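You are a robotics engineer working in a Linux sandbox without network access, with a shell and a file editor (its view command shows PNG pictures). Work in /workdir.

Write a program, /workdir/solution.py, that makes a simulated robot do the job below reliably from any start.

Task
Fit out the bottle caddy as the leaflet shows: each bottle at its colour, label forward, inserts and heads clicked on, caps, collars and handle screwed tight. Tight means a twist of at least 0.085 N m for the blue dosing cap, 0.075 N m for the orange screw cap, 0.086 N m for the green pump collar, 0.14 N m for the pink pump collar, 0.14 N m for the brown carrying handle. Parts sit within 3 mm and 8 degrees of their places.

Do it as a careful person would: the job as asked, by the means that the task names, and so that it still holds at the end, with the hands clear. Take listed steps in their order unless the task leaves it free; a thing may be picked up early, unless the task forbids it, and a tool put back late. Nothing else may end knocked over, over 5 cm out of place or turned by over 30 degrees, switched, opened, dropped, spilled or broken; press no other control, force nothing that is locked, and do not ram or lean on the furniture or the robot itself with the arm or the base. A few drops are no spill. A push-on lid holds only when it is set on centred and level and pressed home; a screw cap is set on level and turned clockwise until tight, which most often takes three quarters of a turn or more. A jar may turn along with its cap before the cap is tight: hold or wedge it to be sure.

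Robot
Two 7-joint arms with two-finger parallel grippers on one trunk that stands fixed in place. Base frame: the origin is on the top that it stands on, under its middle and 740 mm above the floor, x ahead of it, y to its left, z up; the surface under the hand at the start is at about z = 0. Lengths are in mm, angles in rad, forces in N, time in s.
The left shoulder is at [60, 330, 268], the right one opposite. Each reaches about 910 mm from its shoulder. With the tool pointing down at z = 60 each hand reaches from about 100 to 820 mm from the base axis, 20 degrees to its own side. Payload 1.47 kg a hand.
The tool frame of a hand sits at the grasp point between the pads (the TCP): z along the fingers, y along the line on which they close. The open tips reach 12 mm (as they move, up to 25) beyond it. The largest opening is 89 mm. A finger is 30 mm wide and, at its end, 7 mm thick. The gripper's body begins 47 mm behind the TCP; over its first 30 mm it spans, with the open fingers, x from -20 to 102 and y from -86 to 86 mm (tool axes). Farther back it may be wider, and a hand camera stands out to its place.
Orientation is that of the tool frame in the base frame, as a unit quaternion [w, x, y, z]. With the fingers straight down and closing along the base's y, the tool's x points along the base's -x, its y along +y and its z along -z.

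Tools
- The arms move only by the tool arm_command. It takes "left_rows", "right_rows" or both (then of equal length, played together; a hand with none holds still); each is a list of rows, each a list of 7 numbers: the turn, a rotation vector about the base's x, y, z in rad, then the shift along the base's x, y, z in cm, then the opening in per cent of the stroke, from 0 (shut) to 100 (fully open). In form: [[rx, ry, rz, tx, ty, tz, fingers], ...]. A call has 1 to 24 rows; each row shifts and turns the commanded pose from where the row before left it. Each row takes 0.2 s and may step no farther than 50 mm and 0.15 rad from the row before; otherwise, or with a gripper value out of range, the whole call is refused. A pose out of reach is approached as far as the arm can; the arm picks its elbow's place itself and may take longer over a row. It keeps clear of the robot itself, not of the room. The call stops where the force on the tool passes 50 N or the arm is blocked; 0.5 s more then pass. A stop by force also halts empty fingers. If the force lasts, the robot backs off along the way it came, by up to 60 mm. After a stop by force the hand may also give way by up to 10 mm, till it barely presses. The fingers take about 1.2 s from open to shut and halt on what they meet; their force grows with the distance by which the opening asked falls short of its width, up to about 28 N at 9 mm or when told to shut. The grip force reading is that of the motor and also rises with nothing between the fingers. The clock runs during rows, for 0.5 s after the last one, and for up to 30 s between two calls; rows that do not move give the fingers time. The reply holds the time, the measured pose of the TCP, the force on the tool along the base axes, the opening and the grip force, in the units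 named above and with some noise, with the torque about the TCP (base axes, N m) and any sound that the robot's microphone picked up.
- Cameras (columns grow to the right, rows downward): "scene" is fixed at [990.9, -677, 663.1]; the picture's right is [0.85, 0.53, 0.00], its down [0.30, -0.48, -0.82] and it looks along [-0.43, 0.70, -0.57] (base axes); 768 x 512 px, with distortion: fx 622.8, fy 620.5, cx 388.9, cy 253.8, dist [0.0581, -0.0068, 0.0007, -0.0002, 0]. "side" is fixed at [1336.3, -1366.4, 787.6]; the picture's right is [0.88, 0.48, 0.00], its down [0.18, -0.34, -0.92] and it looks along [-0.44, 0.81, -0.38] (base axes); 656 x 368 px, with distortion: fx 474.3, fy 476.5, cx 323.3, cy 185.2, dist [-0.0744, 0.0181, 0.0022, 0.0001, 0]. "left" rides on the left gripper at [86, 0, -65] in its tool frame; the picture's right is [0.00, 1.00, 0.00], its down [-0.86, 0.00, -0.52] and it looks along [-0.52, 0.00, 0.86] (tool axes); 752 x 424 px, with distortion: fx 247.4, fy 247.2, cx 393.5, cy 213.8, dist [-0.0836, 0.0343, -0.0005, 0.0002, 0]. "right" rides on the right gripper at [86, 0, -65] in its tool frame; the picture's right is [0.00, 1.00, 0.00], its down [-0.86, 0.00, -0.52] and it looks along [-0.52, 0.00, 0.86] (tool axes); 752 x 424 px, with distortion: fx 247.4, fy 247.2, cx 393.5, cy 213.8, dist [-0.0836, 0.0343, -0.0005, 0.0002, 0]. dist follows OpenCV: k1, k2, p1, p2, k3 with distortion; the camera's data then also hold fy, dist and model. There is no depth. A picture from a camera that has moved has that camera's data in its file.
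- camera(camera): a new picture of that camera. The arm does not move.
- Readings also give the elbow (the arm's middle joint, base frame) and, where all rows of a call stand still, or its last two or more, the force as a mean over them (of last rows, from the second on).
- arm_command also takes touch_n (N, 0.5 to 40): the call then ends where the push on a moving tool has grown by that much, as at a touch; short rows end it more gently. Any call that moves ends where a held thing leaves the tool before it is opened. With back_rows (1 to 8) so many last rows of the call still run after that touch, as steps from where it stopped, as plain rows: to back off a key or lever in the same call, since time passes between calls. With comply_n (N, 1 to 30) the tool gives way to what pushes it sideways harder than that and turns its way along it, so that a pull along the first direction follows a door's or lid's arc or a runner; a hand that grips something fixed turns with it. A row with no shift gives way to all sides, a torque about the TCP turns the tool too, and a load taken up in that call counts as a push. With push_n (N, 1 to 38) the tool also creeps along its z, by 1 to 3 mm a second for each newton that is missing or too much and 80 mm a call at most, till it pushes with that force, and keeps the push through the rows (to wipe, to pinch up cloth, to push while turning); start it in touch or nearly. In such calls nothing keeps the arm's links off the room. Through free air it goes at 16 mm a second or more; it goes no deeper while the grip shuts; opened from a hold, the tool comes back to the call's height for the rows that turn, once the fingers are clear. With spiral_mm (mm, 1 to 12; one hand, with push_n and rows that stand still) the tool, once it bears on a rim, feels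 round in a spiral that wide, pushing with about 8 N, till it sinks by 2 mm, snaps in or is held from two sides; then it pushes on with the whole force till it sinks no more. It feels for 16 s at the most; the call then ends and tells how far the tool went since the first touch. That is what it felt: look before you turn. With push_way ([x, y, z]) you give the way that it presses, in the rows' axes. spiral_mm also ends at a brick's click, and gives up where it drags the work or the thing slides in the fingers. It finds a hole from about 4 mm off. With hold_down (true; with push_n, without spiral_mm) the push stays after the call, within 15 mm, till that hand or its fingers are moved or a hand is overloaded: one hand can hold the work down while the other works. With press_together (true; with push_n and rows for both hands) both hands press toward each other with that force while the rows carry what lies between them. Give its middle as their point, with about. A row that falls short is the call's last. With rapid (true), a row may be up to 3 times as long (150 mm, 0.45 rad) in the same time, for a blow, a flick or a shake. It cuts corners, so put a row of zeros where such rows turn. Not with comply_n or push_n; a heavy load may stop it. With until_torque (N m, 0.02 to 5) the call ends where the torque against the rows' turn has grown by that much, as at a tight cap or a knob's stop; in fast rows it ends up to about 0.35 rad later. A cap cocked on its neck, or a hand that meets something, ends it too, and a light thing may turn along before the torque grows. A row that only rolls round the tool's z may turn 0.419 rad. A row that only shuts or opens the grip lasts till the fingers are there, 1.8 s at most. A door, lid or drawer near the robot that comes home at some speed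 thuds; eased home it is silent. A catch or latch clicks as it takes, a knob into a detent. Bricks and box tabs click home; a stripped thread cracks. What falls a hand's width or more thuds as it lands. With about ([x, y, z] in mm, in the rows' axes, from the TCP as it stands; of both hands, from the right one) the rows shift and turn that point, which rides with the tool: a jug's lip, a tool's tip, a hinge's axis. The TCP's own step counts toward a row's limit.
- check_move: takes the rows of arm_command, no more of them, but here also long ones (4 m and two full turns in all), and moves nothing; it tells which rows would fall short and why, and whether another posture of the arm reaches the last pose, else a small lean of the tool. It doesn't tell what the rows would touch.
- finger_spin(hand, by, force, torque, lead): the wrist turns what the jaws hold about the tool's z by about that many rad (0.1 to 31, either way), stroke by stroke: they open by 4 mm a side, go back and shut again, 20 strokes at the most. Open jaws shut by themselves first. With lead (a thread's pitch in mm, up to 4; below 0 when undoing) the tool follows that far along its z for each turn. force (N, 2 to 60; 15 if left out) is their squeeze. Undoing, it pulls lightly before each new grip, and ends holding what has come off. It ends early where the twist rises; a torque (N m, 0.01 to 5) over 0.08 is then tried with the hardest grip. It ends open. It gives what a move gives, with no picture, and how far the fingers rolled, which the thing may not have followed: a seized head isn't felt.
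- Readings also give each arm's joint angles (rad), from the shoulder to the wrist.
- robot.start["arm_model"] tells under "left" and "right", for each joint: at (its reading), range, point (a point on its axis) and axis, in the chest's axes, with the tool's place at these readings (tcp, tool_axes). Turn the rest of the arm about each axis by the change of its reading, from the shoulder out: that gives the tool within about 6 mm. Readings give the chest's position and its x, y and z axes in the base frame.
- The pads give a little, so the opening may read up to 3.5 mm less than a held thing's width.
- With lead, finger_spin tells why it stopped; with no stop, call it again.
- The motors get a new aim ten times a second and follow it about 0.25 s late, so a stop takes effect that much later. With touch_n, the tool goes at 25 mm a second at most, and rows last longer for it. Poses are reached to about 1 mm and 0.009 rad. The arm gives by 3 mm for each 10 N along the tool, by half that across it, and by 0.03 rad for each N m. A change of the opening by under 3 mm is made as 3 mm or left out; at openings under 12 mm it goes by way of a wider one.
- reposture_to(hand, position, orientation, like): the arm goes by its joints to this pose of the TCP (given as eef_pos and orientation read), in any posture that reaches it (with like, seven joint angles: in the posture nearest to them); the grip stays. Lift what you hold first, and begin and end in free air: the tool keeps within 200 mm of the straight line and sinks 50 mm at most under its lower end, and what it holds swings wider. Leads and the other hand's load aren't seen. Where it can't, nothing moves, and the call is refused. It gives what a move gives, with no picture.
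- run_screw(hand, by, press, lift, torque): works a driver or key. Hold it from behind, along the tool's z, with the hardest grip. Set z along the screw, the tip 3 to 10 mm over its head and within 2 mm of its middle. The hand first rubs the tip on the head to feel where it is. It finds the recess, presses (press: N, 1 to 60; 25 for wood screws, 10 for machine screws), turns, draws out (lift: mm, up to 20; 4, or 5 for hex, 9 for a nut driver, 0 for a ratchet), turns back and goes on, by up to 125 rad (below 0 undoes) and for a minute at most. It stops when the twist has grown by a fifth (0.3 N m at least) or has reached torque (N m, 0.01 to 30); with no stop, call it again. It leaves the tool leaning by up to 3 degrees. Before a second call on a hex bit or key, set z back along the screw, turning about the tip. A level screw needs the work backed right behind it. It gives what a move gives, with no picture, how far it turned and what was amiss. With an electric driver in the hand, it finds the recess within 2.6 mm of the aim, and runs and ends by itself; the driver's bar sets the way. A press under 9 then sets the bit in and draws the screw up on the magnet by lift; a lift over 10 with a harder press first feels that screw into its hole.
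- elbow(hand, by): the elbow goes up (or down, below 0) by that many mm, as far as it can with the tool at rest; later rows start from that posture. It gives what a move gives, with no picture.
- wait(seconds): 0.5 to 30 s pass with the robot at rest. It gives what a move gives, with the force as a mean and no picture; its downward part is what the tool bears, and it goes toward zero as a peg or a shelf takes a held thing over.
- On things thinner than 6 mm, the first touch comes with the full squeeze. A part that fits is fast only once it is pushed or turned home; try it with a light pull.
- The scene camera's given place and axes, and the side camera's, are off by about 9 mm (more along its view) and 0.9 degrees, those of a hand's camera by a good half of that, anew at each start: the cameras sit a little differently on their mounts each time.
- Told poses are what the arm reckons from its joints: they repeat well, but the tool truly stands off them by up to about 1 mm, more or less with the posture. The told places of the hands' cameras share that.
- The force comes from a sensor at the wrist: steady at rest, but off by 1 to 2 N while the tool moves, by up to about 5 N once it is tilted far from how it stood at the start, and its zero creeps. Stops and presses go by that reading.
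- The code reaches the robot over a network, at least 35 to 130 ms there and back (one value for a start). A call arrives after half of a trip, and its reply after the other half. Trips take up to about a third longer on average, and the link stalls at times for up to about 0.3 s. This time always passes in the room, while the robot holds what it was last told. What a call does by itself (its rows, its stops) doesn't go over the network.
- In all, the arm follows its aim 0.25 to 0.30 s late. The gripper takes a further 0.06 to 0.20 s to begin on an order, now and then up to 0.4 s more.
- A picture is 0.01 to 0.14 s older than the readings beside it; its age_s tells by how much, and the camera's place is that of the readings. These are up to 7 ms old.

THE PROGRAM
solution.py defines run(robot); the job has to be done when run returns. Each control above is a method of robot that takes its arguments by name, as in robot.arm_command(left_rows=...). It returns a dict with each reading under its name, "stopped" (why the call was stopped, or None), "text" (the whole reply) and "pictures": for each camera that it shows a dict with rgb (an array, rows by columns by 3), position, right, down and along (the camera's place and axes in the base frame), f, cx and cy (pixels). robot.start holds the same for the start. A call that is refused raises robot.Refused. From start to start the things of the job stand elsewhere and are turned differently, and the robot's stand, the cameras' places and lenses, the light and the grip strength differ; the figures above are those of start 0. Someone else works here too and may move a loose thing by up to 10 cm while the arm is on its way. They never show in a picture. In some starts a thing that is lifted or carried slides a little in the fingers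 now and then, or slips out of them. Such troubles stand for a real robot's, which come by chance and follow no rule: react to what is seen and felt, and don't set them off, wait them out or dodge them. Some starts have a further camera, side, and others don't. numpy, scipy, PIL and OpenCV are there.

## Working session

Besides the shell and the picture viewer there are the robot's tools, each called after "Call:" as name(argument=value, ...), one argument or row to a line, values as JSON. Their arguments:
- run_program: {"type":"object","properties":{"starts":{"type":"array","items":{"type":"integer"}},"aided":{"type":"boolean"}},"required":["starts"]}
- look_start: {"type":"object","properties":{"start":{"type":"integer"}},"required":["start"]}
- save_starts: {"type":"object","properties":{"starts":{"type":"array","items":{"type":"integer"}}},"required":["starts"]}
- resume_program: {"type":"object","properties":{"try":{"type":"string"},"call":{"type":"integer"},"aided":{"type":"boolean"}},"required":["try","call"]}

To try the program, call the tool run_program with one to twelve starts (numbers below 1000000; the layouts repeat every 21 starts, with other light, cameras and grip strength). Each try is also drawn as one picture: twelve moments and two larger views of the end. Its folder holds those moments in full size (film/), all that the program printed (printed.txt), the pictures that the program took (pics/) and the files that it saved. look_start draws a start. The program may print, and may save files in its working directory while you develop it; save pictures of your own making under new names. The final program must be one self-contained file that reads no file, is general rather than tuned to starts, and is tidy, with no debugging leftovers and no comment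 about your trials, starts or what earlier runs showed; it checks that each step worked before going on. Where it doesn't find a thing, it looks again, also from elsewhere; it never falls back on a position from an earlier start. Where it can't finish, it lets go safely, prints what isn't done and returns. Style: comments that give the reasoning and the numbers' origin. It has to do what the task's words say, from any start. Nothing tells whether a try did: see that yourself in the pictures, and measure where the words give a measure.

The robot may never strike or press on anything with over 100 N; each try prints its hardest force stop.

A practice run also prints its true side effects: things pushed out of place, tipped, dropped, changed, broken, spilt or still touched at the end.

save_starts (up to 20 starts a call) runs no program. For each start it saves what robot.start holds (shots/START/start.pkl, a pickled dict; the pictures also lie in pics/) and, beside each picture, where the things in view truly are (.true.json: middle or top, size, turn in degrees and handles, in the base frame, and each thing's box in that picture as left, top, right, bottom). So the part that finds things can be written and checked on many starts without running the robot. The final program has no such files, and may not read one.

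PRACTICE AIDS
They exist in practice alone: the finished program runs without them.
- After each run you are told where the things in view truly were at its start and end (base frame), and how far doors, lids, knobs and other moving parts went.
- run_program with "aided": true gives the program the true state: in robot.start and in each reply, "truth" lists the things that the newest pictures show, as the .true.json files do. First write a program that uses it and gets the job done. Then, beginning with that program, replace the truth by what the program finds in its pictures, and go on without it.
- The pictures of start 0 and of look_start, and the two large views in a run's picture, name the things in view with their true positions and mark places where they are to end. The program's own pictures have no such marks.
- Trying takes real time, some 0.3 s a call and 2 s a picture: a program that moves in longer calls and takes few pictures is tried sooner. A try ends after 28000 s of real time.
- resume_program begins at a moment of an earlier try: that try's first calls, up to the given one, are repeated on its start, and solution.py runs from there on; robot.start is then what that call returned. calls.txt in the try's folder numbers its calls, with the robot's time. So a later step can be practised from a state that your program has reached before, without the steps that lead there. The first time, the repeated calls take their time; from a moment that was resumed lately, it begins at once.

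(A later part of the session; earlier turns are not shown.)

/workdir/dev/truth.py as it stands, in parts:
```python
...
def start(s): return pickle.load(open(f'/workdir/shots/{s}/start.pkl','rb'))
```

```bash
cd /workdir
mkdir -p dev/src dev/exp; cat > dev/build.py <<'EOF'
"""build.py [experiment]: dev/src/*.py -> dev/lib.py and solution.py"""
import sys, glob
src=''.join(open(f).read().rstrip('\n')+'\n\n\n' for f in sorted(glob.glob('/workdir/dev/src/*.py'))).rstrip('\n')+'\n'
open('/workdir/dev/lib.py','w').write(src)
for extra in sys.argv[1:]: src+='\n\n'+open(extra).read()
open('/workdir/solution.py','w').write(src)
compile(src,'solution.py','exec')
EOF
cat > dev/src/00_geometry.py <<'EOF'
"""Fit out the bottle caddy: bottles, inserts, caps, pumps, collars, heads, handle.

Lengths are in mm, angles in rad, forces in N. Everything is found with the two hand cameras by
fitting solid models of the parts to the pictures; each part is looked at again just before it is
gripped, in the fingers, and after it is fitted.
"""
import itertools
import math

import cv2
import numpy as np
from scipy import ndimage
from scipy.optimize import least_squares
from scipy.spatial import ConvexHull, cKDTree
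from scipy.spatial.transform import Rotation

# ---------------------------------------------------------------------------------------------
# Geometry
# ---------------------------------------------------------------------------------------------

PI = math.pi
X, Y, Z = np.eye(3)


class Trouble(Exception):
    """A step did not work out; the caller may look again and try anew."""


def turn(rotvec):
    return Rotation.from_rotvec(np.array(rotvec, float)).as_matrix()


def rotvec(matrix):
    return Rotation.from_matrix(matrix).as_rotvec()


def wrap(angle):
    return (angle + PI) % (2 * PI) - PI


def norm(vector):
    return float(np.linalg.norm(vector))


def unit(vector):
    return np.asarray(vector, float) / max(norm(vector), 1e-9)


def flat(vector):
    return np.array([vector[0], vector[1], 0.0])


def heading(vector):
    return math.atan2(vector[1], vector[0])


def toward(angle):
    return np.array([math.cos(angle), math.sin(angle), 0.0])


def angle_between(a, b):
    return math.atan2(norm(np.cross(a, b)), float(np.dot(a, b)))


def swing(a, b):
    """The shortest rotation that takes direction a to direction b."""
    axis = np.cross(a, b)
    if norm(axis) < 1e-9:
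        axis = np.cross(a, X if abs(a[0]) < 0.9 else Y)
    return turn(unit(axis) * angle_between(a, b))


def smoothstep(value, low, high):
    return np.clip((value - low) / (high - low), 0.0, 1.0)


class Pose:
    """A rigid placement: rotation R (its columns are the axes) and position p."""

    def __init__(self, R=None, p=(0, 0, 0)):
        self.R = np.eye(3) if R is None else np.asarray(R, float)
        self.p = np.array(p, float)

    def __matmul__(self, other):
        return Pose(self.R @ other.R, self.R @ other.p + self.p)

    def __call__(self, points):
        return np.asarray(points, float) @ self.R.T + self.p

    def inverse(self):
        return Pose(self.R.T, -self.R.T @ self.p)

    def shifted(self, by):
        return Pose(self.R, self.p + by)

    def turned(self, by, about=None):
        about = self.p if about is None else about
        return Pose(turn(by) @ self.R, turn(by) @ (self.p - about) + about)

    @property
    def axis(self):
        return self.R[:, 2]

    @property
    def tilt(self):
        return angle_between(self.axis, Z)


def pointing_down(camera_heading):
    """Tool axes with the fingers straight down and the camera (tool x) on that side."""
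    x = toward(camera_heading)
    return np.column_stack([x, np.cross(-Z, x), -Z])


def tool_axes(fingers, camera_side):
    """Tool axes from the direction of the fingers and, roughly, the side of the camera."""
    z = unit(fingers)
    y = unit(np.cross(z, camera_side))
    return np.column_stack([np.cross(y, z), y, z])
EOF
cat > dev/src/30_arm.py <<'EOF'
# ---------------------------------------------------------------------------------------------
# Arms
# ---------------------------------------------------------------------------------------------

STROKE = 88.7            # the opening that reads at 100 per cent
ROW_MM, ROW_RAD = 45.0, 0.14    # just under what a row may step
ROLL_ROOM = 2.75         # joint 7 ends at 3.05; the rest is kept for the elbow's own choice
# The camera's told place and axes (right, down, along) in the tool frame.
NOMINAL_MOUNT = Pose(np.column_stack([Y, unit([-0.856, 0, -0.517]), unit([-0.517, 0, 0.856])]),
                     [86.3, 0, -65.0])


def tip_reach(opening):
    """How far the tips stand beyond the TCP: they swing on 55 mm links, from 12 to 25 mm."""
    return math.sqrt(55.0 ** 2 - (opening / 2 - 8.9) ** 2) - 30.0


class Link:
    """Passes calls to the robot and keeps the newest readings."""

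    def __init__(self, robot):
        self.robot = robot
        self.readings = dict(robot.start)

    def call(self, name, **arguments):
        try:
            reply = getattr(self.robot, name)(**arguments)
        except self.robot.Refused as refusal:
            raise Trouble(f"{name} was refused: {refusal}") from refusal
        self.readings.update(reply)
        return reply


class Kinematics:
    """One arm's joints as told in arm_model, to judge reach and to place the wrist."""

    def __init__(self, start, name):
        model = start["arm_model"][name]
        chest = Pose(np.array(start["chest axes"]).T, start["chest position"])
        self.at = np.array(model["at"])
        self.limits = np.array(model["range"])
        self.points = chest(model["point"])
        self.axes = np.array(model["axis"]) @ chest.R.T
        self.axes /= np.linalg.norm(self.axes, axis=1, keepdims=True)
        self.tool = chest @ Pose(turn(rotvec(np.array(model["tool_axes"]).T)), model["tcp"])

    def forward(self, joints):
        """The tool's pose, and each joint's point and axis."""
        turns = turn(self.axes * (joints - self.at)[:, None])
        chain, points, axes = Pose(), [], []
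        for point, axis, R in zip(self.points, self.axes, turns):
            points.append(chain.R @ point + chain.p)
            axes.append(chain.R @ axis)
            chain = chain @ Pose(R, point - R @ point)
        return chain @ self.tool, np.array(points), np.array(axes)

    def solve(self, goal, joints):
        """Joints near the given ones that reach the goal, elbow kept up; None if there are none."""
        joints = np.array(joints, float)
        for _ in range(25):
            tool, points, axes = self.forward(joints)
            error = np.r_[(goal.p - tool.p) / 300, rotvec(goal.R @ tool.R.T)]
            if norm(error) < 2e-3:
                inside = (joints > self.limits[:, 0] + 0.1) & (joints < self.limits[:, 1] - 0.1)
                return joints if inside.all() else None
            jacobian = np.vstack([np.cross(axes, tool.p - points).T / 300, axes.T])
            inverse = jacobian.T @ np.linalg.inv(jacobian @ jacobian.T + 1e-3 * np.eye(6))
            drift = np.zeros(7)
            drift[2] = -0.2 * joints[2]
            step = inverse @ error + (drift - inverse @ (jacobian @ drift)) * min(1.0, 10 * norm(error))
            joints += step * min(1.0, 0.4 / max(np.abs(step).max(), 1e-9))
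        return None


class Hand:
    """One arm with its gripper and camera."""

    def __init__(self, link, name):
        self.link, self.name = link, name
        self.side = 1 if name == "left" else -1
        self.arm = Kinematics(link.robot.start, name)
        self.shoulder = self.arm.points[0]
        self.mount = NOMINAL_MOUNT     # until it is calibrated
        self.balance = np.ones(3)      # the camera's white balance
        self.offset = Pose()           # pose by the camera's data less pose as read
        self.asked = STROKE            # opening last asked for
        self.load, self.hold = None, None    # the part in the fingers, and its pose in the tool frame
        self.note_offset(link.robot.start["pictures"][name])
        self.aim = self.pose           # the commanded pose, which rows go on from

    # Readings

    def reading(self, what):
        return np.array(self.link.readings[f"{self.name}_{what}"], float)

    @property
    def read_pose(self):
        w, x, y, z = self.reading("orientation")
        return Pose(Rotation.from_quat([x, y, z, w]).as_matrix(), self.reading("eef_pos"))

    @property
    def pose(self):
        read = self.read_pose
        return Pose(self.offset.R @ read.R, read.p + self.offset.p)

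    @property
    def opening(self):
        return float(self.reading("opening"))

    @property
    def force(self):
        return self.reading("force")

    @property
    def joints(self):
        return self.reading("joint angles")

    def note_offset(self, picture):
        """Readings and camera data differ by a steady half millimetre; the camera's frame is used."""
        axes = np.column_stack([picture["right"], picture["down"], picture["along"]])
        tool = Pose(turn(rotvec(axes)), picture["position"]) @ NOMINAL_MOUNT.inverse()
        read = self.read_pose
        self.offset = Pose(tool.R @ read.R.T, tool.p - read.p)
        return tool

    def look(self):
        picture = self.link.call("camera", camera=self.name)["pictures"][self.name]
        return View(picture, self, self.note_offset(picture))

    # Paths

    def roll(self, pose):
        """The camera's side, measured from straight away from the shoulder: about joint 7's angle."""
        upright = swing(pose.axis, -Z) @ pose.R
        return wrap(heading(upright[:, 0]) - heading(pose.p - self.shoulder))

    def line(self, start, goal, step=ROW_MM, start_roll=None):
        """Poses from start to goal, rolling the way that stays within the wrist's range."""
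        first = self.roll(start)
        if start_roll is not None:
            first = start_roll + wrap(first - start_roll)
        last = self.roll(goal)
        if abs(wrap(last - first)) < 0.3:
            last = first + wrap(last - first)
        leans = [rotvec(swing(-Z, pose.axis)) for pose in (start, goal)]
        count = max(1, math.ceil(norm(goal.p - start.p) / step),
                    math.ceil(angle_between(start.R[:, 0], goal.R[:, 0]) / ROW_RAD))
        while True:
            poses = []
            for share in np.arange(1, count + 1) / count:
                p = start.p + share * (goal.p - start.p)
                side = first + share * (last - first) + heading(p - self.shoulder)
                poses.append(Pose(turn(leans[0] + share * (leans[1] - leans[0])) @ pointing_down(side), p))
            worst = max(norm(rotvec(b.R @ a.R.T)) for a, b in zip([start] + poses, poses))
            if worst <= ROW_RAD + 1e-6:
                return poses
            count = max(count + 1, math.ceil(count * worst / ROW_RAD))

    def path(self, goals, step=ROW_MM):
        poses, roll = [self.aim], self.side * self.joints[6]
        for goal in goals:
            poses += self.line(poses[-1], goal, step, roll)
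            roll = self.roll(goal)
        return poses[1:]

    # Motion

    def play(self, poses, **options):
        """Runs through the poses, one a row. Returns why the arm stopped early, or None."""
        for first in range(0, len(poses), 24):
            batch = poses[first:first + 24]
            rows = [[*rotvec(b.R @ a.R.T), *((b.p - a.p) / 10), min(100.0, self.asked / STROKE * 100)]
                    for a, b in zip([self.aim] + batch, batch)]
            reply = self.link.call("arm_command", **options,
                                   **{f"{self.name}_rows": [[float(v) for v in row] for row in rows]})
            self.aim = batch[-1]
            problem = reply["stopped"] or ("out of reach" if "out of reach" in reply["text"] else None)
            if problem:
                self.aim = self.pose
                return problem
        return None

    def move(self, *goals, step=ROW_MM):
        """A move through free air; it is trouble if anything stops it."""
        problem = self.play(self.path(goals, step))
        if problem:
            raise Trouble(f"{self.name} arm stopped: {problem}")
        # The tool sticks within half a millimetre of its aim, either way, so averaging the
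        # readings finds the aim again after a stop has left it uncertain.
        pose = self.pose
        self.aim = self.aim.turned(0.25 * rotvec(pose.R @ self.aim.R.T)).shifted(0.25 * (pose.p - self.aim.p))

    def grip(self, opening):
        self.asked = float(np.clip(opening, 0.0, STROKE))
        self.play([self.aim])
EOF
cat > dev/exp/hooks.py <<'EOF'
# ---- development hooks ----
import os, pickle, time
np.set_printoptions(precision=2,suppress=True,linewidth=220)
os.makedirs('obs',exist_ok=True)
EOF
cat > dev/exp/survey1.py <<'EOF'
class View:
    n=0
    def __init__(s,picture,hand,tool):
        View.n+=1
        p=dict(picture); p['cam']=hand.name; p['st']={k:v for k,v in hand.link.readings.items() if k not in('pictures','arm_model')}
        pickle.dump(p,open('obs/%03d_%s_survey.pkl'%(View.n,hand.name),'wb'))
def survey_poses(hand):
    out=[]
    for centre,rolls in (((450,hand.side*320,235),(-2.4,-0.8,0.8,2.4)),((460,hand.side*70,235),(2.4,0.8,-0.8,-2.4))):
        centre=np.array(centre,float)
        for k,r in enumerate(rolls):
            side=toward(heading(centre-hand.shoulder)+hand.side*r)
            lean=0.3 if k%2 else -0.2
            out.append(Pose(tool_axes(-Z+side*math.tan(lean),side),centre+side*(90 if lean>0 else 40)))
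    return out
def run(robot):
    link=Link(robot); L,R=Hand(link,'left'),Hand(link,'right')
    def park(h): h.move(Pose(pointing_down(h.side*-2.0),[380,h.side*420,260]))
    park(L)
    for h in (R,L):
        for g in survey_poses(h):
            q=h.joints
            for p in h.path([g]):
                q=h.arm.solve(p,q) if q is not None else None
            h.move(g); h.look(); print(h.name,h.pose.p-g.p,h.joints,None if q is None else q-h.joints,'%.2f'%h.roll(g))
        park(h)
EOF
python3 dev/build.py dev/exp/hooks.py dev/exp/survey1.py
```

```text
(no output)
```

Call:
run_program(
  starts=[12,14,15,29],
)

```text
start 12: the program ran to its end; ended at 58 s after 35 calls; force stops 0; side effects: none; picture: runs/008_start12/film.png
truly, at the start (base frame, mm): wooden bottle caddy middle [421.0, -63.0, 33.0], turned 92.0 degrees; blue bottle middle [490.0, -437.0, 58.0], turned 135.0 degrees; green bottle middle [502.0, -276.0, 58.0], turned 92.0 degrees; orange bottle middle [504.0, -361.0, 58.0], turned 92.0 degrees; pink bottle middle [402.0, -262.0, 58.0], turned 60.0 degrees; thin spray pump middle [390.0, 151.0, 71.0], turned 92.0 degrees; thick foam pump middle [472.0, 225.0, 20.0], turned 87.0 degrees; pale blue pour spout middle [660.0, 4.0, 15.0], turned -105.0 degrees; blue dosing cap middle [594.0, -345.0, 24.0], turned 92.0 degrees; pale orange dropper plug middle [516.0, -35.0, 17.0], turned 11.0 degrees; orange screw cap middle [537.0, -138.0, 22.0], turned -154.0 degrees; green pump collar middle [554.0, 138.0, 17.0], turned 155.0 degrees; green spray head middle [635.0, 283.0, 17.0], turned 54.0 degrees; pink pump collar middle [495.0, 154.0, 17.0], turned 92.0 degrees; pink foam head middle [466.0, 348.0, 12.0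], turned -175.0 degrees; brown carrying handle middle [522.0, 15.0, 22.0], turned -156.0 degrees
truly, at the end (base frame, mm): wooden bottle caddy middle [421.0, -63.0, 33.0], turned 92.0 degrees; blue bottle middle [490.0, -437.0, 58.0], turned 135.0 degrees; green bottle middle [502.0, -276.0, 58.0], turned 92.0 degrees; orange bottle middle [504.0, -361.0, 58.0], turned 92.0 degrees; pink bottle middle [402.0, -262.0, 58.0], turned 60.0 degrees; thin spray pump middle [390.0, 151.0, 71.0], turned 92.0 degrees; thick foam pump middle [472.0, 225.0, 20.0], turned 87.0 degrees; pale blue pour spout middle [660.0, 4.0, 15.0], turned -105.0 degrees; blue dosing cap middle [594.0, -345.0, 24.0], turned 92.0 degrees; pale orange dropper plug middle [516.0, -35.0, 17.0], turned 11.0 degrees; orange screw cap middle [537.0, -138.0, 22.0], turned -154.0 degrees; green pump collar middle [554.0, 138.0, 17.0], turned 155.0 degrees; green spray head middle [635.0, 283.0, 17.0], turned 54.0 degrees; pink pump collar middle [495.0, 154.0, 17.0], turned 92.0 degrees; pink foam head middle [466.0, 348.0, 12.0], turned -175.0 degrees; brown carrying handle middle [522.0, 15.0, 22.0], turned -156.0 degrees
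right [ 0.84 -0.04  0.3 ] [ 0.73 -0.53 -0.48  2.48 -0.46  1.07 -1.92] [-0.16  0.03  0.14  0.01  0.08 -0.03 -0.07] 2.33
right [0.44 0.42 0.74] [ 0.6  -0.22 -0.48  2.3   0.13  0.81 -0.79] [-0.33  0.02  0.32  0.    0.1   0.01 -0.08] 0.66
right [0.12 0.02 0.01] [ 0.36 -0.05 -0.46  2.05  0.1   1.3   0.64] [-0.32  0.    0.32  0.01  0.01 -0.   -0.01] -0.73
right [-0.51  0.3  -0.24] [ 0.27 -0.32 -0.25  2.31 -0.28  1.38  2.5 ] [-0.29  0.01  0.26  0.01  0.07 -0.02 -0.07] -2.21
right [ 0.14  1.66 -0.41] [ 0.53 -0.16 -0.07  2.23  0.17  0.95  2.19] [-0.05 -0.01  0.05  0.01  0.01 -0.   -0.01] -2.34
right [-0.   -0.21  0.06] [ 0.56  0.09 -0.04  1.98 -0.26  0.86  0.89] [-0.03 -0.    0.03  0.   -0.01 -0.    0.01] -0.68
right [-0.78 -0.8   0.51] [ 0.64  0.24  0.05  1.7  -0.14  1.36 -0.64] [-0.04  0.    0.04 -0.   -0.01  0.    0.01] 0.74
right [-1.03 -1.22  0.21] [ 0.48 -0.02  0.12  2.03  0.21  1.36 -2.44] [ 0.09  0.01 -0.09 -0.01  0.    0.   -0.  ] 2.25
left [ 0.81  0.33 -0.12] [ 0.69 -0.52 -0.45  2.49 -0.44  1.06 -1.93] [-0.14  0.02  0.12  0.01  0.07 -0.03 -0.06] -2.33
left [ 0.32  0.18 -0.76] [ 0.56 -0.21 -0.45  2.31  0.15  0.81 -0.8 ] [-0.31  0.02  0.3  -0.    0.08  0.01 -0.07] -0.66
left [ 0.17 -1.87 -0.16] [ 0.33 -0.06 -0.43  2.06  0.11  1.29  0.64] [-0.3   0.01  0.29 -0.    0.01  0.01 -0.01] 0.73
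left [-0.35 -1.21 -0.4 ] [ 0.23 -0.32 -0.22  2.32 -0.28  1.37  2.49] [-0.26  0.01  0.23 -0.    0.06 -0.02 -0.07] 2.21
left [ 0.48 -2.01 -0.29] [ 0.5  -0.16 -0.04  2.24  0.18  0.95  2.18] [-0.04 -0.01  0.03  0.    0.01 -0.   -0.01] 2.34
left [ 0.93  1.03 -0.14] [ 0.53  0.09 -0.01  1.99 -0.27  0.86  0.9 ] [-0.    0.    0.01 -0.   -0.    0.    0.  ] 0.68
left [-0.12 -0.08 -0.07] [ 0.61  0.24  0.09  1.7  -0.15  1.36 -0.64] [-0.02 -0.    0.02 -0.   -0.   -0.    0.  ] -0.74
left [-0.32  0.05 -0.66] [ 0.45 -0.02  0.16  2.03  0.21  1.36 -2.44] [ 0.12  0.   -0.12 -0.   -0.    0.    0.  ] -2.25

start 14: the program ran to its end; ended at 60 s after 35 calls; force stops 0; side effects: none; picture: runs/008_start14/film.png
truly, at the start (base frame, mm): wooden bottle caddy middle [425.0, -70.0, 33.0], turned 90.0 degrees; blue bottle middle [340.0, -408.0, 58.0], turned -81.0 degrees; green bottle middle [510.0, -266.0, 58.0], turned 148.0 degrees; orange bottle middle [476.0, -370.0, 58.0], turned -42.0 degrees; pink bottle middle [400.0, -285.0, 58.0], turned 90.0 degrees; thin spray pump middle [400.0, 145.0, 71.0], turned 90.0 degrees; thick foam pump middle [498.0, 244.0, 20.0], turned 6.0 degrees; pale blue pour spout middle [659.0, -195.0, 15.0], turned -100.0 degrees; blue dosing cap middle [590.0, -357.0, 24.0], turned 90.0 degrees; pale orange dropper plug middle [535.0, -152.0, 17.0], turned -114.0 degrees; orange screw cap middle [590.0, -212.0, 22.0], turned 90.0 degrees; green pump collar middle [658.0, 159.0, 14.0], turned -69.0 degrees; green spray head middle [611.0, 235.0, 17.0], turned 178.0 degrees; pink pump collar middle [479.0, 131.0, 17.0], turned 51.0 degrees; pink foam head middle [505.0, 323.0, 17.0], turned 5.0 degrees; brown carrying handle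 middle [529.0, 2.0, 22.0], turned 126.0 degrees
truly, at the end (base frame, mm): wooden bottle caddy middle [425.0, -70.0, 33.0], turned 90.0 degrees; blue bottle middle [340.0, -408.0, 58.0], turned -81.0 degrees; green bottle middle [510.0, -266.0, 58.0], turned 148.0 degrees; orange bottle middle [476.0, -370.0, 58.0], turned -42.0 degrees; pink bottle middle [400.0, -285.0, 58.0], turned 90.0 degrees; thin spray pump middle [400.0, 145.0, 71.0], turned 90.0 degrees; thick foam pump middle [498.0, 244.0, 20.0], turned 6.0 degrees; pale blue pour spout middle [659.0, -195.0, 15.0], turned -100.0 degrees; blue dosing cap middle [590.0, -357.0, 24.0], turned 90.0 degrees; pale orange dropper plug middle [535.0, -152.0, 17.0], turned -114.0 degrees; orange screw cap middle [590.0, -212.0, 22.0], turned 90.0 degrees; green pump collar middle [658.0, 159.0, 14.0], turned -69.0 degrees; green spray head middle [611.0, 235.0, 17.0], turned 178.0 degrees; pink pump collar middle [479.0, 131.0, 17.0], turned 51.0 degrees; pink foam head middle [505.0, 323.0, 17.0], turned 5.0 degrees; brown carrying handle middle [529.0, 2.0, 22.0], turned 126.0 degrees
right [-0.37 -0.51 -0.98] [ 1.3  -0.82 -0.88  2.45 -0.82  1.32 -1.61] [ 0.04 -0.04 -0.02 -0.01 -0.03  0.04  0.02] 2.33
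right [ 0.23 -0.81  0.12] [ 1.32 -0.49 -1.12  2.29 -0.35  0.85 -0.43] [-0.58  0.25  0.51  0.02  0.43 -0.05 -0.32] 0.66
right [-0.52 -0.42  0.06] [ 1.03 -0.11 -1.1   2.06  0.03  1.29  0.7 ] [-0.71  0.06  0.68 -0.    0.08  0.   -0.07] -0.73
right [-0.4  -0.61 -0.74] [ 0.66 -0.38 -0.6   2.31 -0.39  1.42  2.61] [-0.52  0.07  0.46  0.01  0.14 -0.05 -0.15] -2.21
right [-0.4   0.27 -0.42] [ 0.99 -0.19 -0.51  2.24  0.06  0.94  2.27] [-0.27  0.02  0.25  0.    0.07  0.   -0.06] -2.34
right [ 0.4  -0.41 -0.8 ] [ 0.98  0.1  -0.47  1.99 -0.2   0.85  0.85] [-0.32 -0.01  0.33 -0.   -0.05  0.01  0.04] -0.68
right [ 0.61 -0.09 -0.62] [ 1.01  0.26 -0.36  1.7  -0.04  1.35 -0.71] [-0.3  -0.02  0.34  0.   -0.08  0.    0.06] 0.74
right [ 0.51 -1.19  0.27] [ 0.86 -0.02 -0.25  2.02  0.21  1.35 -2.43] [-0.18  0.    0.18  0.    0.    0.   -0.01] 2.25
left [0.63 0.92 0.2 ] [ 0.66 -0.51 -0.42  2.49 -0.43  1.06 -1.94] [-0.16  0.02  0.14  0.01  0.08 -0.03 -0.07] -2.33
left [ 0.46 -0.62  0.29] [ 0.53 -0.21 -0.42  2.31  0.15  0.81 -0.81] [-0.29  0.02  0.28 -0.01  0.08  0.02 -0.06] -0.66
left [-0.33 -0.61 -0.44] [ 0.3  -0.05 -0.39  2.06  0.1   1.29  0.65] [-0.28  0.    0.27 -0.    0.02  0.01 -0.02] 0.73
left [-0.4  -0.11 -0.78] [ 0.19 -0.32 -0.18  2.32 -0.27  1.36  2.48] [-0.23  0.01  0.21 -0.    0.06 -0.01 -0.06] 2.21
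left [ 0.22  0.52 -0.42] [ 0.46 -0.17 -0.01  2.25  0.18  0.94  2.18] [-0.02  0.    0.02 -0.01  0.01  0.01 -0.  ] 2.34
left [ 0.16 -0.5  -0.71] [ 0.5   0.09  0.03  1.98 -0.28  0.87  0.91] [ 0.02 -0.   -0.02  0.    0.01 -0.   -0.  ] 0.68
left [-0.84  0.13 -0.62] [ 0.58  0.24  0.13  1.71 -0.16  1.36 -0.62] [ 0.01  0.   -0.01 -0.01  0.01  0.01 -0.01] -0.74
left [-0.65 -0.36 -0.53] [ 0.41 -0.02  0.2   2.03  0.21  1.35 -2.44] [ 0.15 -0.   -0.15 -0.   -0.    0.   -0.  ] -2.25

start 15: the program ran to its end; ended at 54 s after 35 calls; force stops 0; side effects: none; picture: runs/008_start15/film.png
truly, at the start (base frame, mm): wooden bottle caddy middle [438.0, 13.0, 33.0], turned 79.0 degrees; blue bottle middle [332.0, -414.0, 22.0], turned -25.0 degrees; green bottle middle [500.0, -185.0, 58.0], turned 90.0 degrees; orange bottle middle [458.0, -340.0, 58.0], turned -1.0 degrees; pink bottle middle [400.0, -185.0, 58.0], turned 90.0 degrees; thin spray pump middle [400.0, 245.0, 71.0], turned 90.0 degrees; thick foam pump middle [430.0, 316.0, 26.0], turned -46.0 degrees; pale blue pour spout middle [658.0, -1.0, 15.0], turned 110.0 degrees; blue dosing cap middle [609.0, -313.0, 24.0], turned -19.0 degrees; pale orange dropper plug middle [564.0, 72.0, 17.0], turned 90.0 degrees; orange screw cap middle [551.0, -112.0, 22.0], turned 12.0 degrees; green pump collar middle [637.0, 250.0, 17.0], turned 167.0 degrees; green spray head middle [537.0, 341.0, 17.0], turned 85.0 degrees; pink pump collar middle [511.0, 262.0, 17.0], turned -110.0 degrees; pink foam head middle [485.0, 327.0, 17.0], turned 8.0 degrees; brown carrying handle middle [639.0, 93.0, 19.0], turned 5.0 degrees
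truly, at the end (base frame, mm): wooden bottle caddy middle [438.0, 13.0, 33.0], turned 79.0 degrees; blue bottle middle [332.0, -414.0, 22.0], turned -25.0 degrees; green bottle middle [500.0, -185.0, 58.0], turned 90.0 degrees; orange bottle middle [458.0, -340.0, 58.0], turned -1.0 degrees; pink bottle middle [400.0, -185.0, 58.0], turned 90.0 degrees; thin spray pump middle [400.0, 245.0, 71.0], turned 90.0 degrees; thick foam pump middle [430.0, 316.0, 26.0], turned -46.0 degrees; pale blue pour spout middle [658.0, -1.0, 15.0], turned 110.0 degrees; blue dosing cap middle [609.0, -313.0, 24.0], turned -19.0 degrees; pale orange dropper plug middle [564.0, 72.0, 17.0], turned 90.0 degrees; orange screw cap middle [551.0, -112.0, 22.0], turned 12.0 degrees; green pump collar middle [637.0, 250.0, 17.0], turned 167.0 degrees; green spray head middle [537.0, 341.0, 17.0], turned 85.0 degrees; pink pump collar middle [511.0, 262.0, 17.0], turned -110.0 degrees; pink foam head middle [485.0, 327.0, 17.0], turned 8.0 degrees; brown carrying handle middle [639.0, 93.0, 19.0], turned 5.0 degrees
right [-0.07 -0.08  0.08] [ 1.01 -0.63 -0.7   2.47 -0.63  1.16 -1.78] [-0.26  0.1   0.21  0.02  0.15 -0.08 -0.12] 2.33
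right [0.72 0.31 0.36] [ 0.94 -0.28 -0.81  2.3  -0.02  0.81 -0.68] [-0.54  0.08  0.5   0.    0.2   0.01 -0.16] 0.66
right [ 0.22  0.76 -0.06] [ 0.65 -0.06 -0.75  2.05  0.09  1.29  0.65] [-0.51  0.01  0.51  0.    0.02  0.   -0.02] -0.73
right [-0.27  0.36  0.41] [ 0.47 -0.34 -0.43  2.31 -0.34  1.4   2.55] [-0.42  0.03  0.37  0.01  0.11 -0.04 -0.1 ] -2.21
right [-0.44  0.85 -0.07] [ 0.78 -0.17 -0.31  2.24  0.12  0.94  2.23] [-0.18  0.01  0.17  0.    0.04  0.   -0.03] -2.34
right [-0.33 -0.2   0.83] [ 0.78  0.09 -0.27  1.99 -0.24  0.86  0.88] [-0.18 -0.    0.19 -0.   -0.02  0.    0.02] -0.68
right [-1.11 -0.38  0.48] [ 0.84  0.24 -0.17  1.71 -0.09  1.35 -0.68] [-0.18  0.    0.21 -0.01 -0.05  0.01  0.04] 0.74
right [-0.93 -0.92 -0.21] [ 0.69 -0.02 -0.08  2.03  0.21  1.35 -2.44] [-0.06  0.01  0.06 -0.01  0.    0.    0.  ] 2.25
left [-0.01 -0.9  -0.53] [ 0.41 -0.48 -0.2   2.5  -0.3   1.01 -2.05] [-0.1   0.    0.09  0.    0.05 -0.01 -0.04] -2.33
left [ 0.56 -0.11  0.45] [ 0.27 -0.2  -0.17  2.31  0.22  0.82 -0.86] [-0.13  0.    0.12 -0.    0.04  0.01 -0.03] -0.66
left [-0.7  -0.55 -0.09] [ 0.07 -0.05 -0.17  2.06  0.12  1.3   0.63] [-0.12  0.    0.12 -0.    0.   -0.   -0.01] 0.73
left [-0.38  0.15 -0.16] [-0.07 -0.31  0.04  2.32 -0.21  1.35  2.42] [-0.04 -0.    0.04 -0.    0.01 -0.   -0.01] 2.21
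left [-1.09 -0.79 -0.27] [ 0.22 -0.17  0.22  2.24  0.23  0.95  2.14] [ 0.08  0.   -0.08 -0.   -0.01 -0.    0.01] 2.34
left [ 0.35 -0.52 -0.52] [ 0.28  0.09  0.26  1.99 -0.3   0.86  0.92] [ 0.17 -0.   -0.17 -0.    0.02  0.   -0.01] 0.68
left [-0.37  0.2  -0.3 ] [ 0.3   0.26  0.44  1.7  -0.23  1.38 -0.57] [ 0.23 -0.02 -0.26 -0.    0.07 -0.01 -0.05] -0.74
left [ 0.02  1.51 -0.95] [ 0.1  -0.03  0.5   2.04  0.23  1.35 -2.45] [ 0.38  0.01 -0.37 -0.01 -0.01  0.01  0.01] -2.25

start 29: the program ran to its end; ended at 63 s after 36 calls; force stops 0; side effects: none; picture: runs/008_start29/film.png
truly, at the start (base frame, mm): wooden bottle caddy middle [382.0, 44.0, 33.0], turned -98.0 degrees; blue bottle middle [332.0, -314.0, 58.0], turned 137.0 degrees; green bottle middle [523.0, -152.0, 58.0], turned -91.0 degrees; orange bottle middle [500.0, -221.0, 58.0], turned -156.0 degrees; pink bottle middle [377.0, -195.0, 58.0], turned 143.0 degrees; thin spray pump middle [400.0, 245.0, 71.0], turned 90.0 degrees; thick foam pump middle [621.0, 362.0, 20.0], turned -165.0 degrees; pale blue pour spout middle [622.0, -311.0, 19.0], turned 84.0 degrees; blue dosing cap middle [562.0, -355.0, 24.0], turned -43.0 degrees; pale orange dropper plug middle [498.0, -102.0, 17.0], turned 112.0 degrees; orange screw cap middle [590.0, -112.0, 22.0], turned 90.0 degrees; green pump collar middle [543.0, 168.0, 17.0], turned -142.0 degrees; green spray head middle [562.0, 319.0, 17.0], turned -179.0 degrees; pink pump collar middle [482.0, 247.0, 17.0], turned -151.0 degrees; pink foam head middle [463.0, 343.0, 17.0], turned -157.0 degrees; brown carrying handle middle [623.0, 88.0, 18.0], turned 103.0 degrees
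truly, at the end (base frame, mm): wooden bottle caddy middle [382.0, 44.0, 33.0], turned -98.0 degrees; blue bottle middle [332.0, -314.0, 58.0], turned 137.0 degrees; green bottle middle [523.0, -152.0, 58.0], turned -91.0 degrees; orange bottle middle [500.0, -221.0, 58.0], turned -156.0 degrees; pink bottle middle [377.0, -195.0, 58.0], turned 143.0 degrees; thin spray pump middle [400.0, 245.0, 71.0], turned 90.0 degrees; thick foam pump middle [621.0, 362.0, 20.0], turned -165.0 degrees; pale blue pour spout middle [622.0, -311.0, 19.0], turned 84.0 degrees; blue dosing cap middle [562.0, -355.0, 24.0], turned -43.0 degrees; pale orange dropper plug middle [498.0, -102.0, 17.0], turned 112.0 degrees; orange screw cap middle [590.0, -112.0, 22.0], turned 90.0 degrees; green pump collar middle [543.0, 168.0, 17.0], turned -142.0 degrees; green spray head middle [562.0, 319.0, 17.0], turned -179.0 degrees; pink pump collar middle [482.0, 247.0, 17.0], turned -151.0 degrees; pink foam head middle [463.0, 343.0, 17.0], turned -157.0 degrees; brown carrying handle middle [623.0, 88.0, 18.0], turned 103.0 degrees
right [-0.01  0.07  0.35] [ 0.49 -0.49 -0.27  2.5  -0.34  1.03 -2.03] [-0.09  0.01  0.08  0.    0.04 -0.01 -0.03] 2.33
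right [-0.02  0.56 -0.4 ] [ 0.35 -0.2  -0.25  2.31  0.2   0.82 -0.84] [-0.18  0.01  0.17 -0.    0.05  0.01 -0.04] 0.66
right [ 0.07  0.26 -0.42] [ 0.14 -0.05 -0.24  2.05  0.11  1.3   0.64] [-0.17  0.    0.17  0.    0.01 -0.   -0.01] -0.73
right [-0.22  0.81 -0.4 ] [ 0.   -0.31 -0.01  2.32 -0.22  1.36  2.44] [-0.09 -0.    0.08  0.    0.02 -0.01 -0.02] -2.21
right [ 0.27 -0.05 -0.46] [ 0.33 -0.17  0.12  2.24  0.21  0.95  2.16] [ 0.01  0.   -0.01 -0.    0.    0.   -0.  ] -2.34
right [-0.35  0.92 -0.45] [ 0.37  0.09  0.16  1.99 -0.29  0.87  0.92] [ 0.1   0.   -0.11 -0.    0.01 -0.   -0.01] -0.68
right [-0.89  0.35 -0.48] [ 0.39  0.25  0.35  1.7  -0.21  1.37 -0.59] [ 0.17 -0.01 -0.2  -0.    0.05 -0.01 -0.03] 0.74
right [-0.92  0.1  -0.53] [ 0.21 -0.02  0.4   2.03  0.22  1.36 -2.44] [ 0.3   0.01 -0.3  -0.01 -0.    0.   -0.  ] 2.25
left [-1.23  0.92 -1.42] [ 2.55  0.62 -2.46  2.51  0.29  1.01 -2.54] [-0.47  0.38  0.3  -0.05  0.45  0.24 -0.37] -2.33
left [ 0.43  0.72 -0.53] [ 2.15  0.35 -2.15  2.27  0.64  0.96 -1.17] [-0.48  0.56  0.21 -0.06  0.49  0.45 -0.32] -0.66
left [ 0.18  0.51 -0.93] [ 1.56  0.28 -1.78  2.04  0.38  1.36  0.4 ] [-0.21  0.44 -0.01 -0.04  0.35  0.23 -0.3 ] 0.73
left [-0.42  0.44 -1.11] [ 1.63  1.05 -2.03  2.29  0.59  1.55  1.62] [-0.06  0.1  -0.   -0.01  0.06  0.06 -0.07] 2.21
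left [ 0.19 -0.73 -0.24] [ 1.97  0.94 -1.93  2.15  1.07  1.49  1.55] [ 0.02 -0.02 -0.    0.01 -0.01 -0.02  0.01] 2.34
left [ 0.15  0.42 -0.26] [ 1.82  0.84 -1.64  1.94  0.81  1.08  0.17] [ 0.01 -0.36  0.16  0.04 -0.42 -0.2   0.27] 0.68
left [-1.52  0.47 -0.47] [ 1.7   0.55 -1.27  1.7   0.37  1.41 -1.02] [-0.55 -0.28  0.74  0.01 -0.37 -0.06  0.28] -0.74
left [-0.5   1.31 -0.33] [ 1.71 -0.04 -1.09  2.03  0.18  1.35 -2.41] [-0.83  0.02  0.82 -0.    0.03  0.   -0.02] -2.25
```

```bash
cd /workdir; ls runs; cat runs/*_start29/printed.txt | cut -c1-170
```

```text
003_start0
004_start0
005_start11
006_start11
007_start1
008_start12
008_start14
008_start15
008_start29
right [-0.01  0.07  0.35] [ 0.49 -0.49 -0.27  2.5  -0.34  1.03 -2.03] [-0.09  0.01  0.08  0.    0.04 -0.01 -0.03] 2.33
right [-0.02  0.56 -0.4 ] [ 0.35 -0.2  -0.25  2.31  0.2   0.82 -0.84] [-0.18  0.01  0.17 -0.    0.05  0.01 -0.04] 0.66
right [ 0.07  0.26 -0.42] [ 0.14 -0.05 -0.24  2.05  0.11  1.3   0.64] [-0.17  0.    0.17  0.    0.01 -0.   -0.01] -0.73
right [-0.22  0.81 -0.4 ] [ 0.   -0.31 -0.01  2.32 -0.22  1.36  2.44] [-0.09 -0.    0.08  0.    0.02 -0.01 -0.02] -2.21
right [ 0.27 -0.05 -0.46] [ 0.33 -0.17  0.12  2.24  0.21  0.95  2.16] [ 0.01  0.   -0.01 -0.    0.    0.   -0.  ] -2.34
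right [-0.35  0.92 -0.45] [ 0.37  0.09  0.16  1.99 -0.29  0.87  0.92] [ 0.1   0.   -0.11 -0.    0.01 -0.   -0.01] -0.68
right [-0.89  0.35 -0.48] [ 0.39  0.25  0.35  1.7  -0.21  1.37 -0.59] [ 0.17 -0.01 -0.2  -0.    0.05 -0.01 -0.03] 0.74
right [-0.92  0.1  -0.53] [ 0.21 -0.02  0.4   2.03  0.22  1.36 -2.44] [ 0.3   0.01 -0.3  -0.01 -0.    0.   -0.  ] 2.25
left [-1.23  0.92 -1.42] [ 2.55  0.62 -2.46  2.51  0.29  1.01 -2.54] [-0.47  0.38  0.3  -0.05  0.45  0.24 -0.37] -2.33
left [ 0.43  0.72 -0.53] [ 2.15  0.35 -2.15  2.27  0.64  0.96 -1.17] [-0.48  0.56  0.21 -0.06  0.49  0.45 -0.32] -0.66
left [ 0.18  0.51 -0.93] [ 1.56  0.28 -1.78  2.04  0.38  1.36  0.4 ] [-0.21  0.44 -0.01 -0.04  0.35  0.23 -0.3 ] 0.73
left [-0.42  0.44 -1.11] [ 1.63  1.05 -2.03  2.29  0.59  1.55  1.62] [-0.06  0.1  -0.   -0.01  0.06  0.06 -0.07] 2.21
left [ 0.19 -0.73 -0.24] [ 1.97  0.94 -1.93  2.15  1.07  1.49  1.55] [ 0.02 -0.02 -0.    0.01 -0.01 -0.02  0.01] 2.34
left [ 0.15  0.42 -0.26] [ 1.82  0.84 -1.64  1.94  0.81  1.08  0.17] [ 0.01 -0.36  0.16  0.04 -0.42 -0.2   0.27] 0.68
left [-1.52  0.47 -0.47] [ 1.7   0.55 -1.27  1.7   0.37  1.41 -1.02] [-0.55 -0.28  0.74  0.01 -0.37 -0.06  0.28] -0.74
left [-0.5   1.31 -0.33] [ 1.71 -0.04 -1.09  2.03  0.18  1.35 -2.41] [-0.83  0.02  0.82 -0.    0.03  0.   -0.02] -2.25
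```

```bash
cd /workdir; ls dev dev/src dev/exp runs
```

```text
dev:
__pycache__
build.py
cal1.py
crop_layouts.py
exp
lib.py
mont.py
pic.py
src
truth.py
xb.py

dev/exp:
hooks.py
survey1.py

dev/src:
00_geometry.py
30_arm.py

runs:
003_start0
004_start0
005_start11
006_start11
007_start1
008_start12
008_start14
008_start15
008_start29
```

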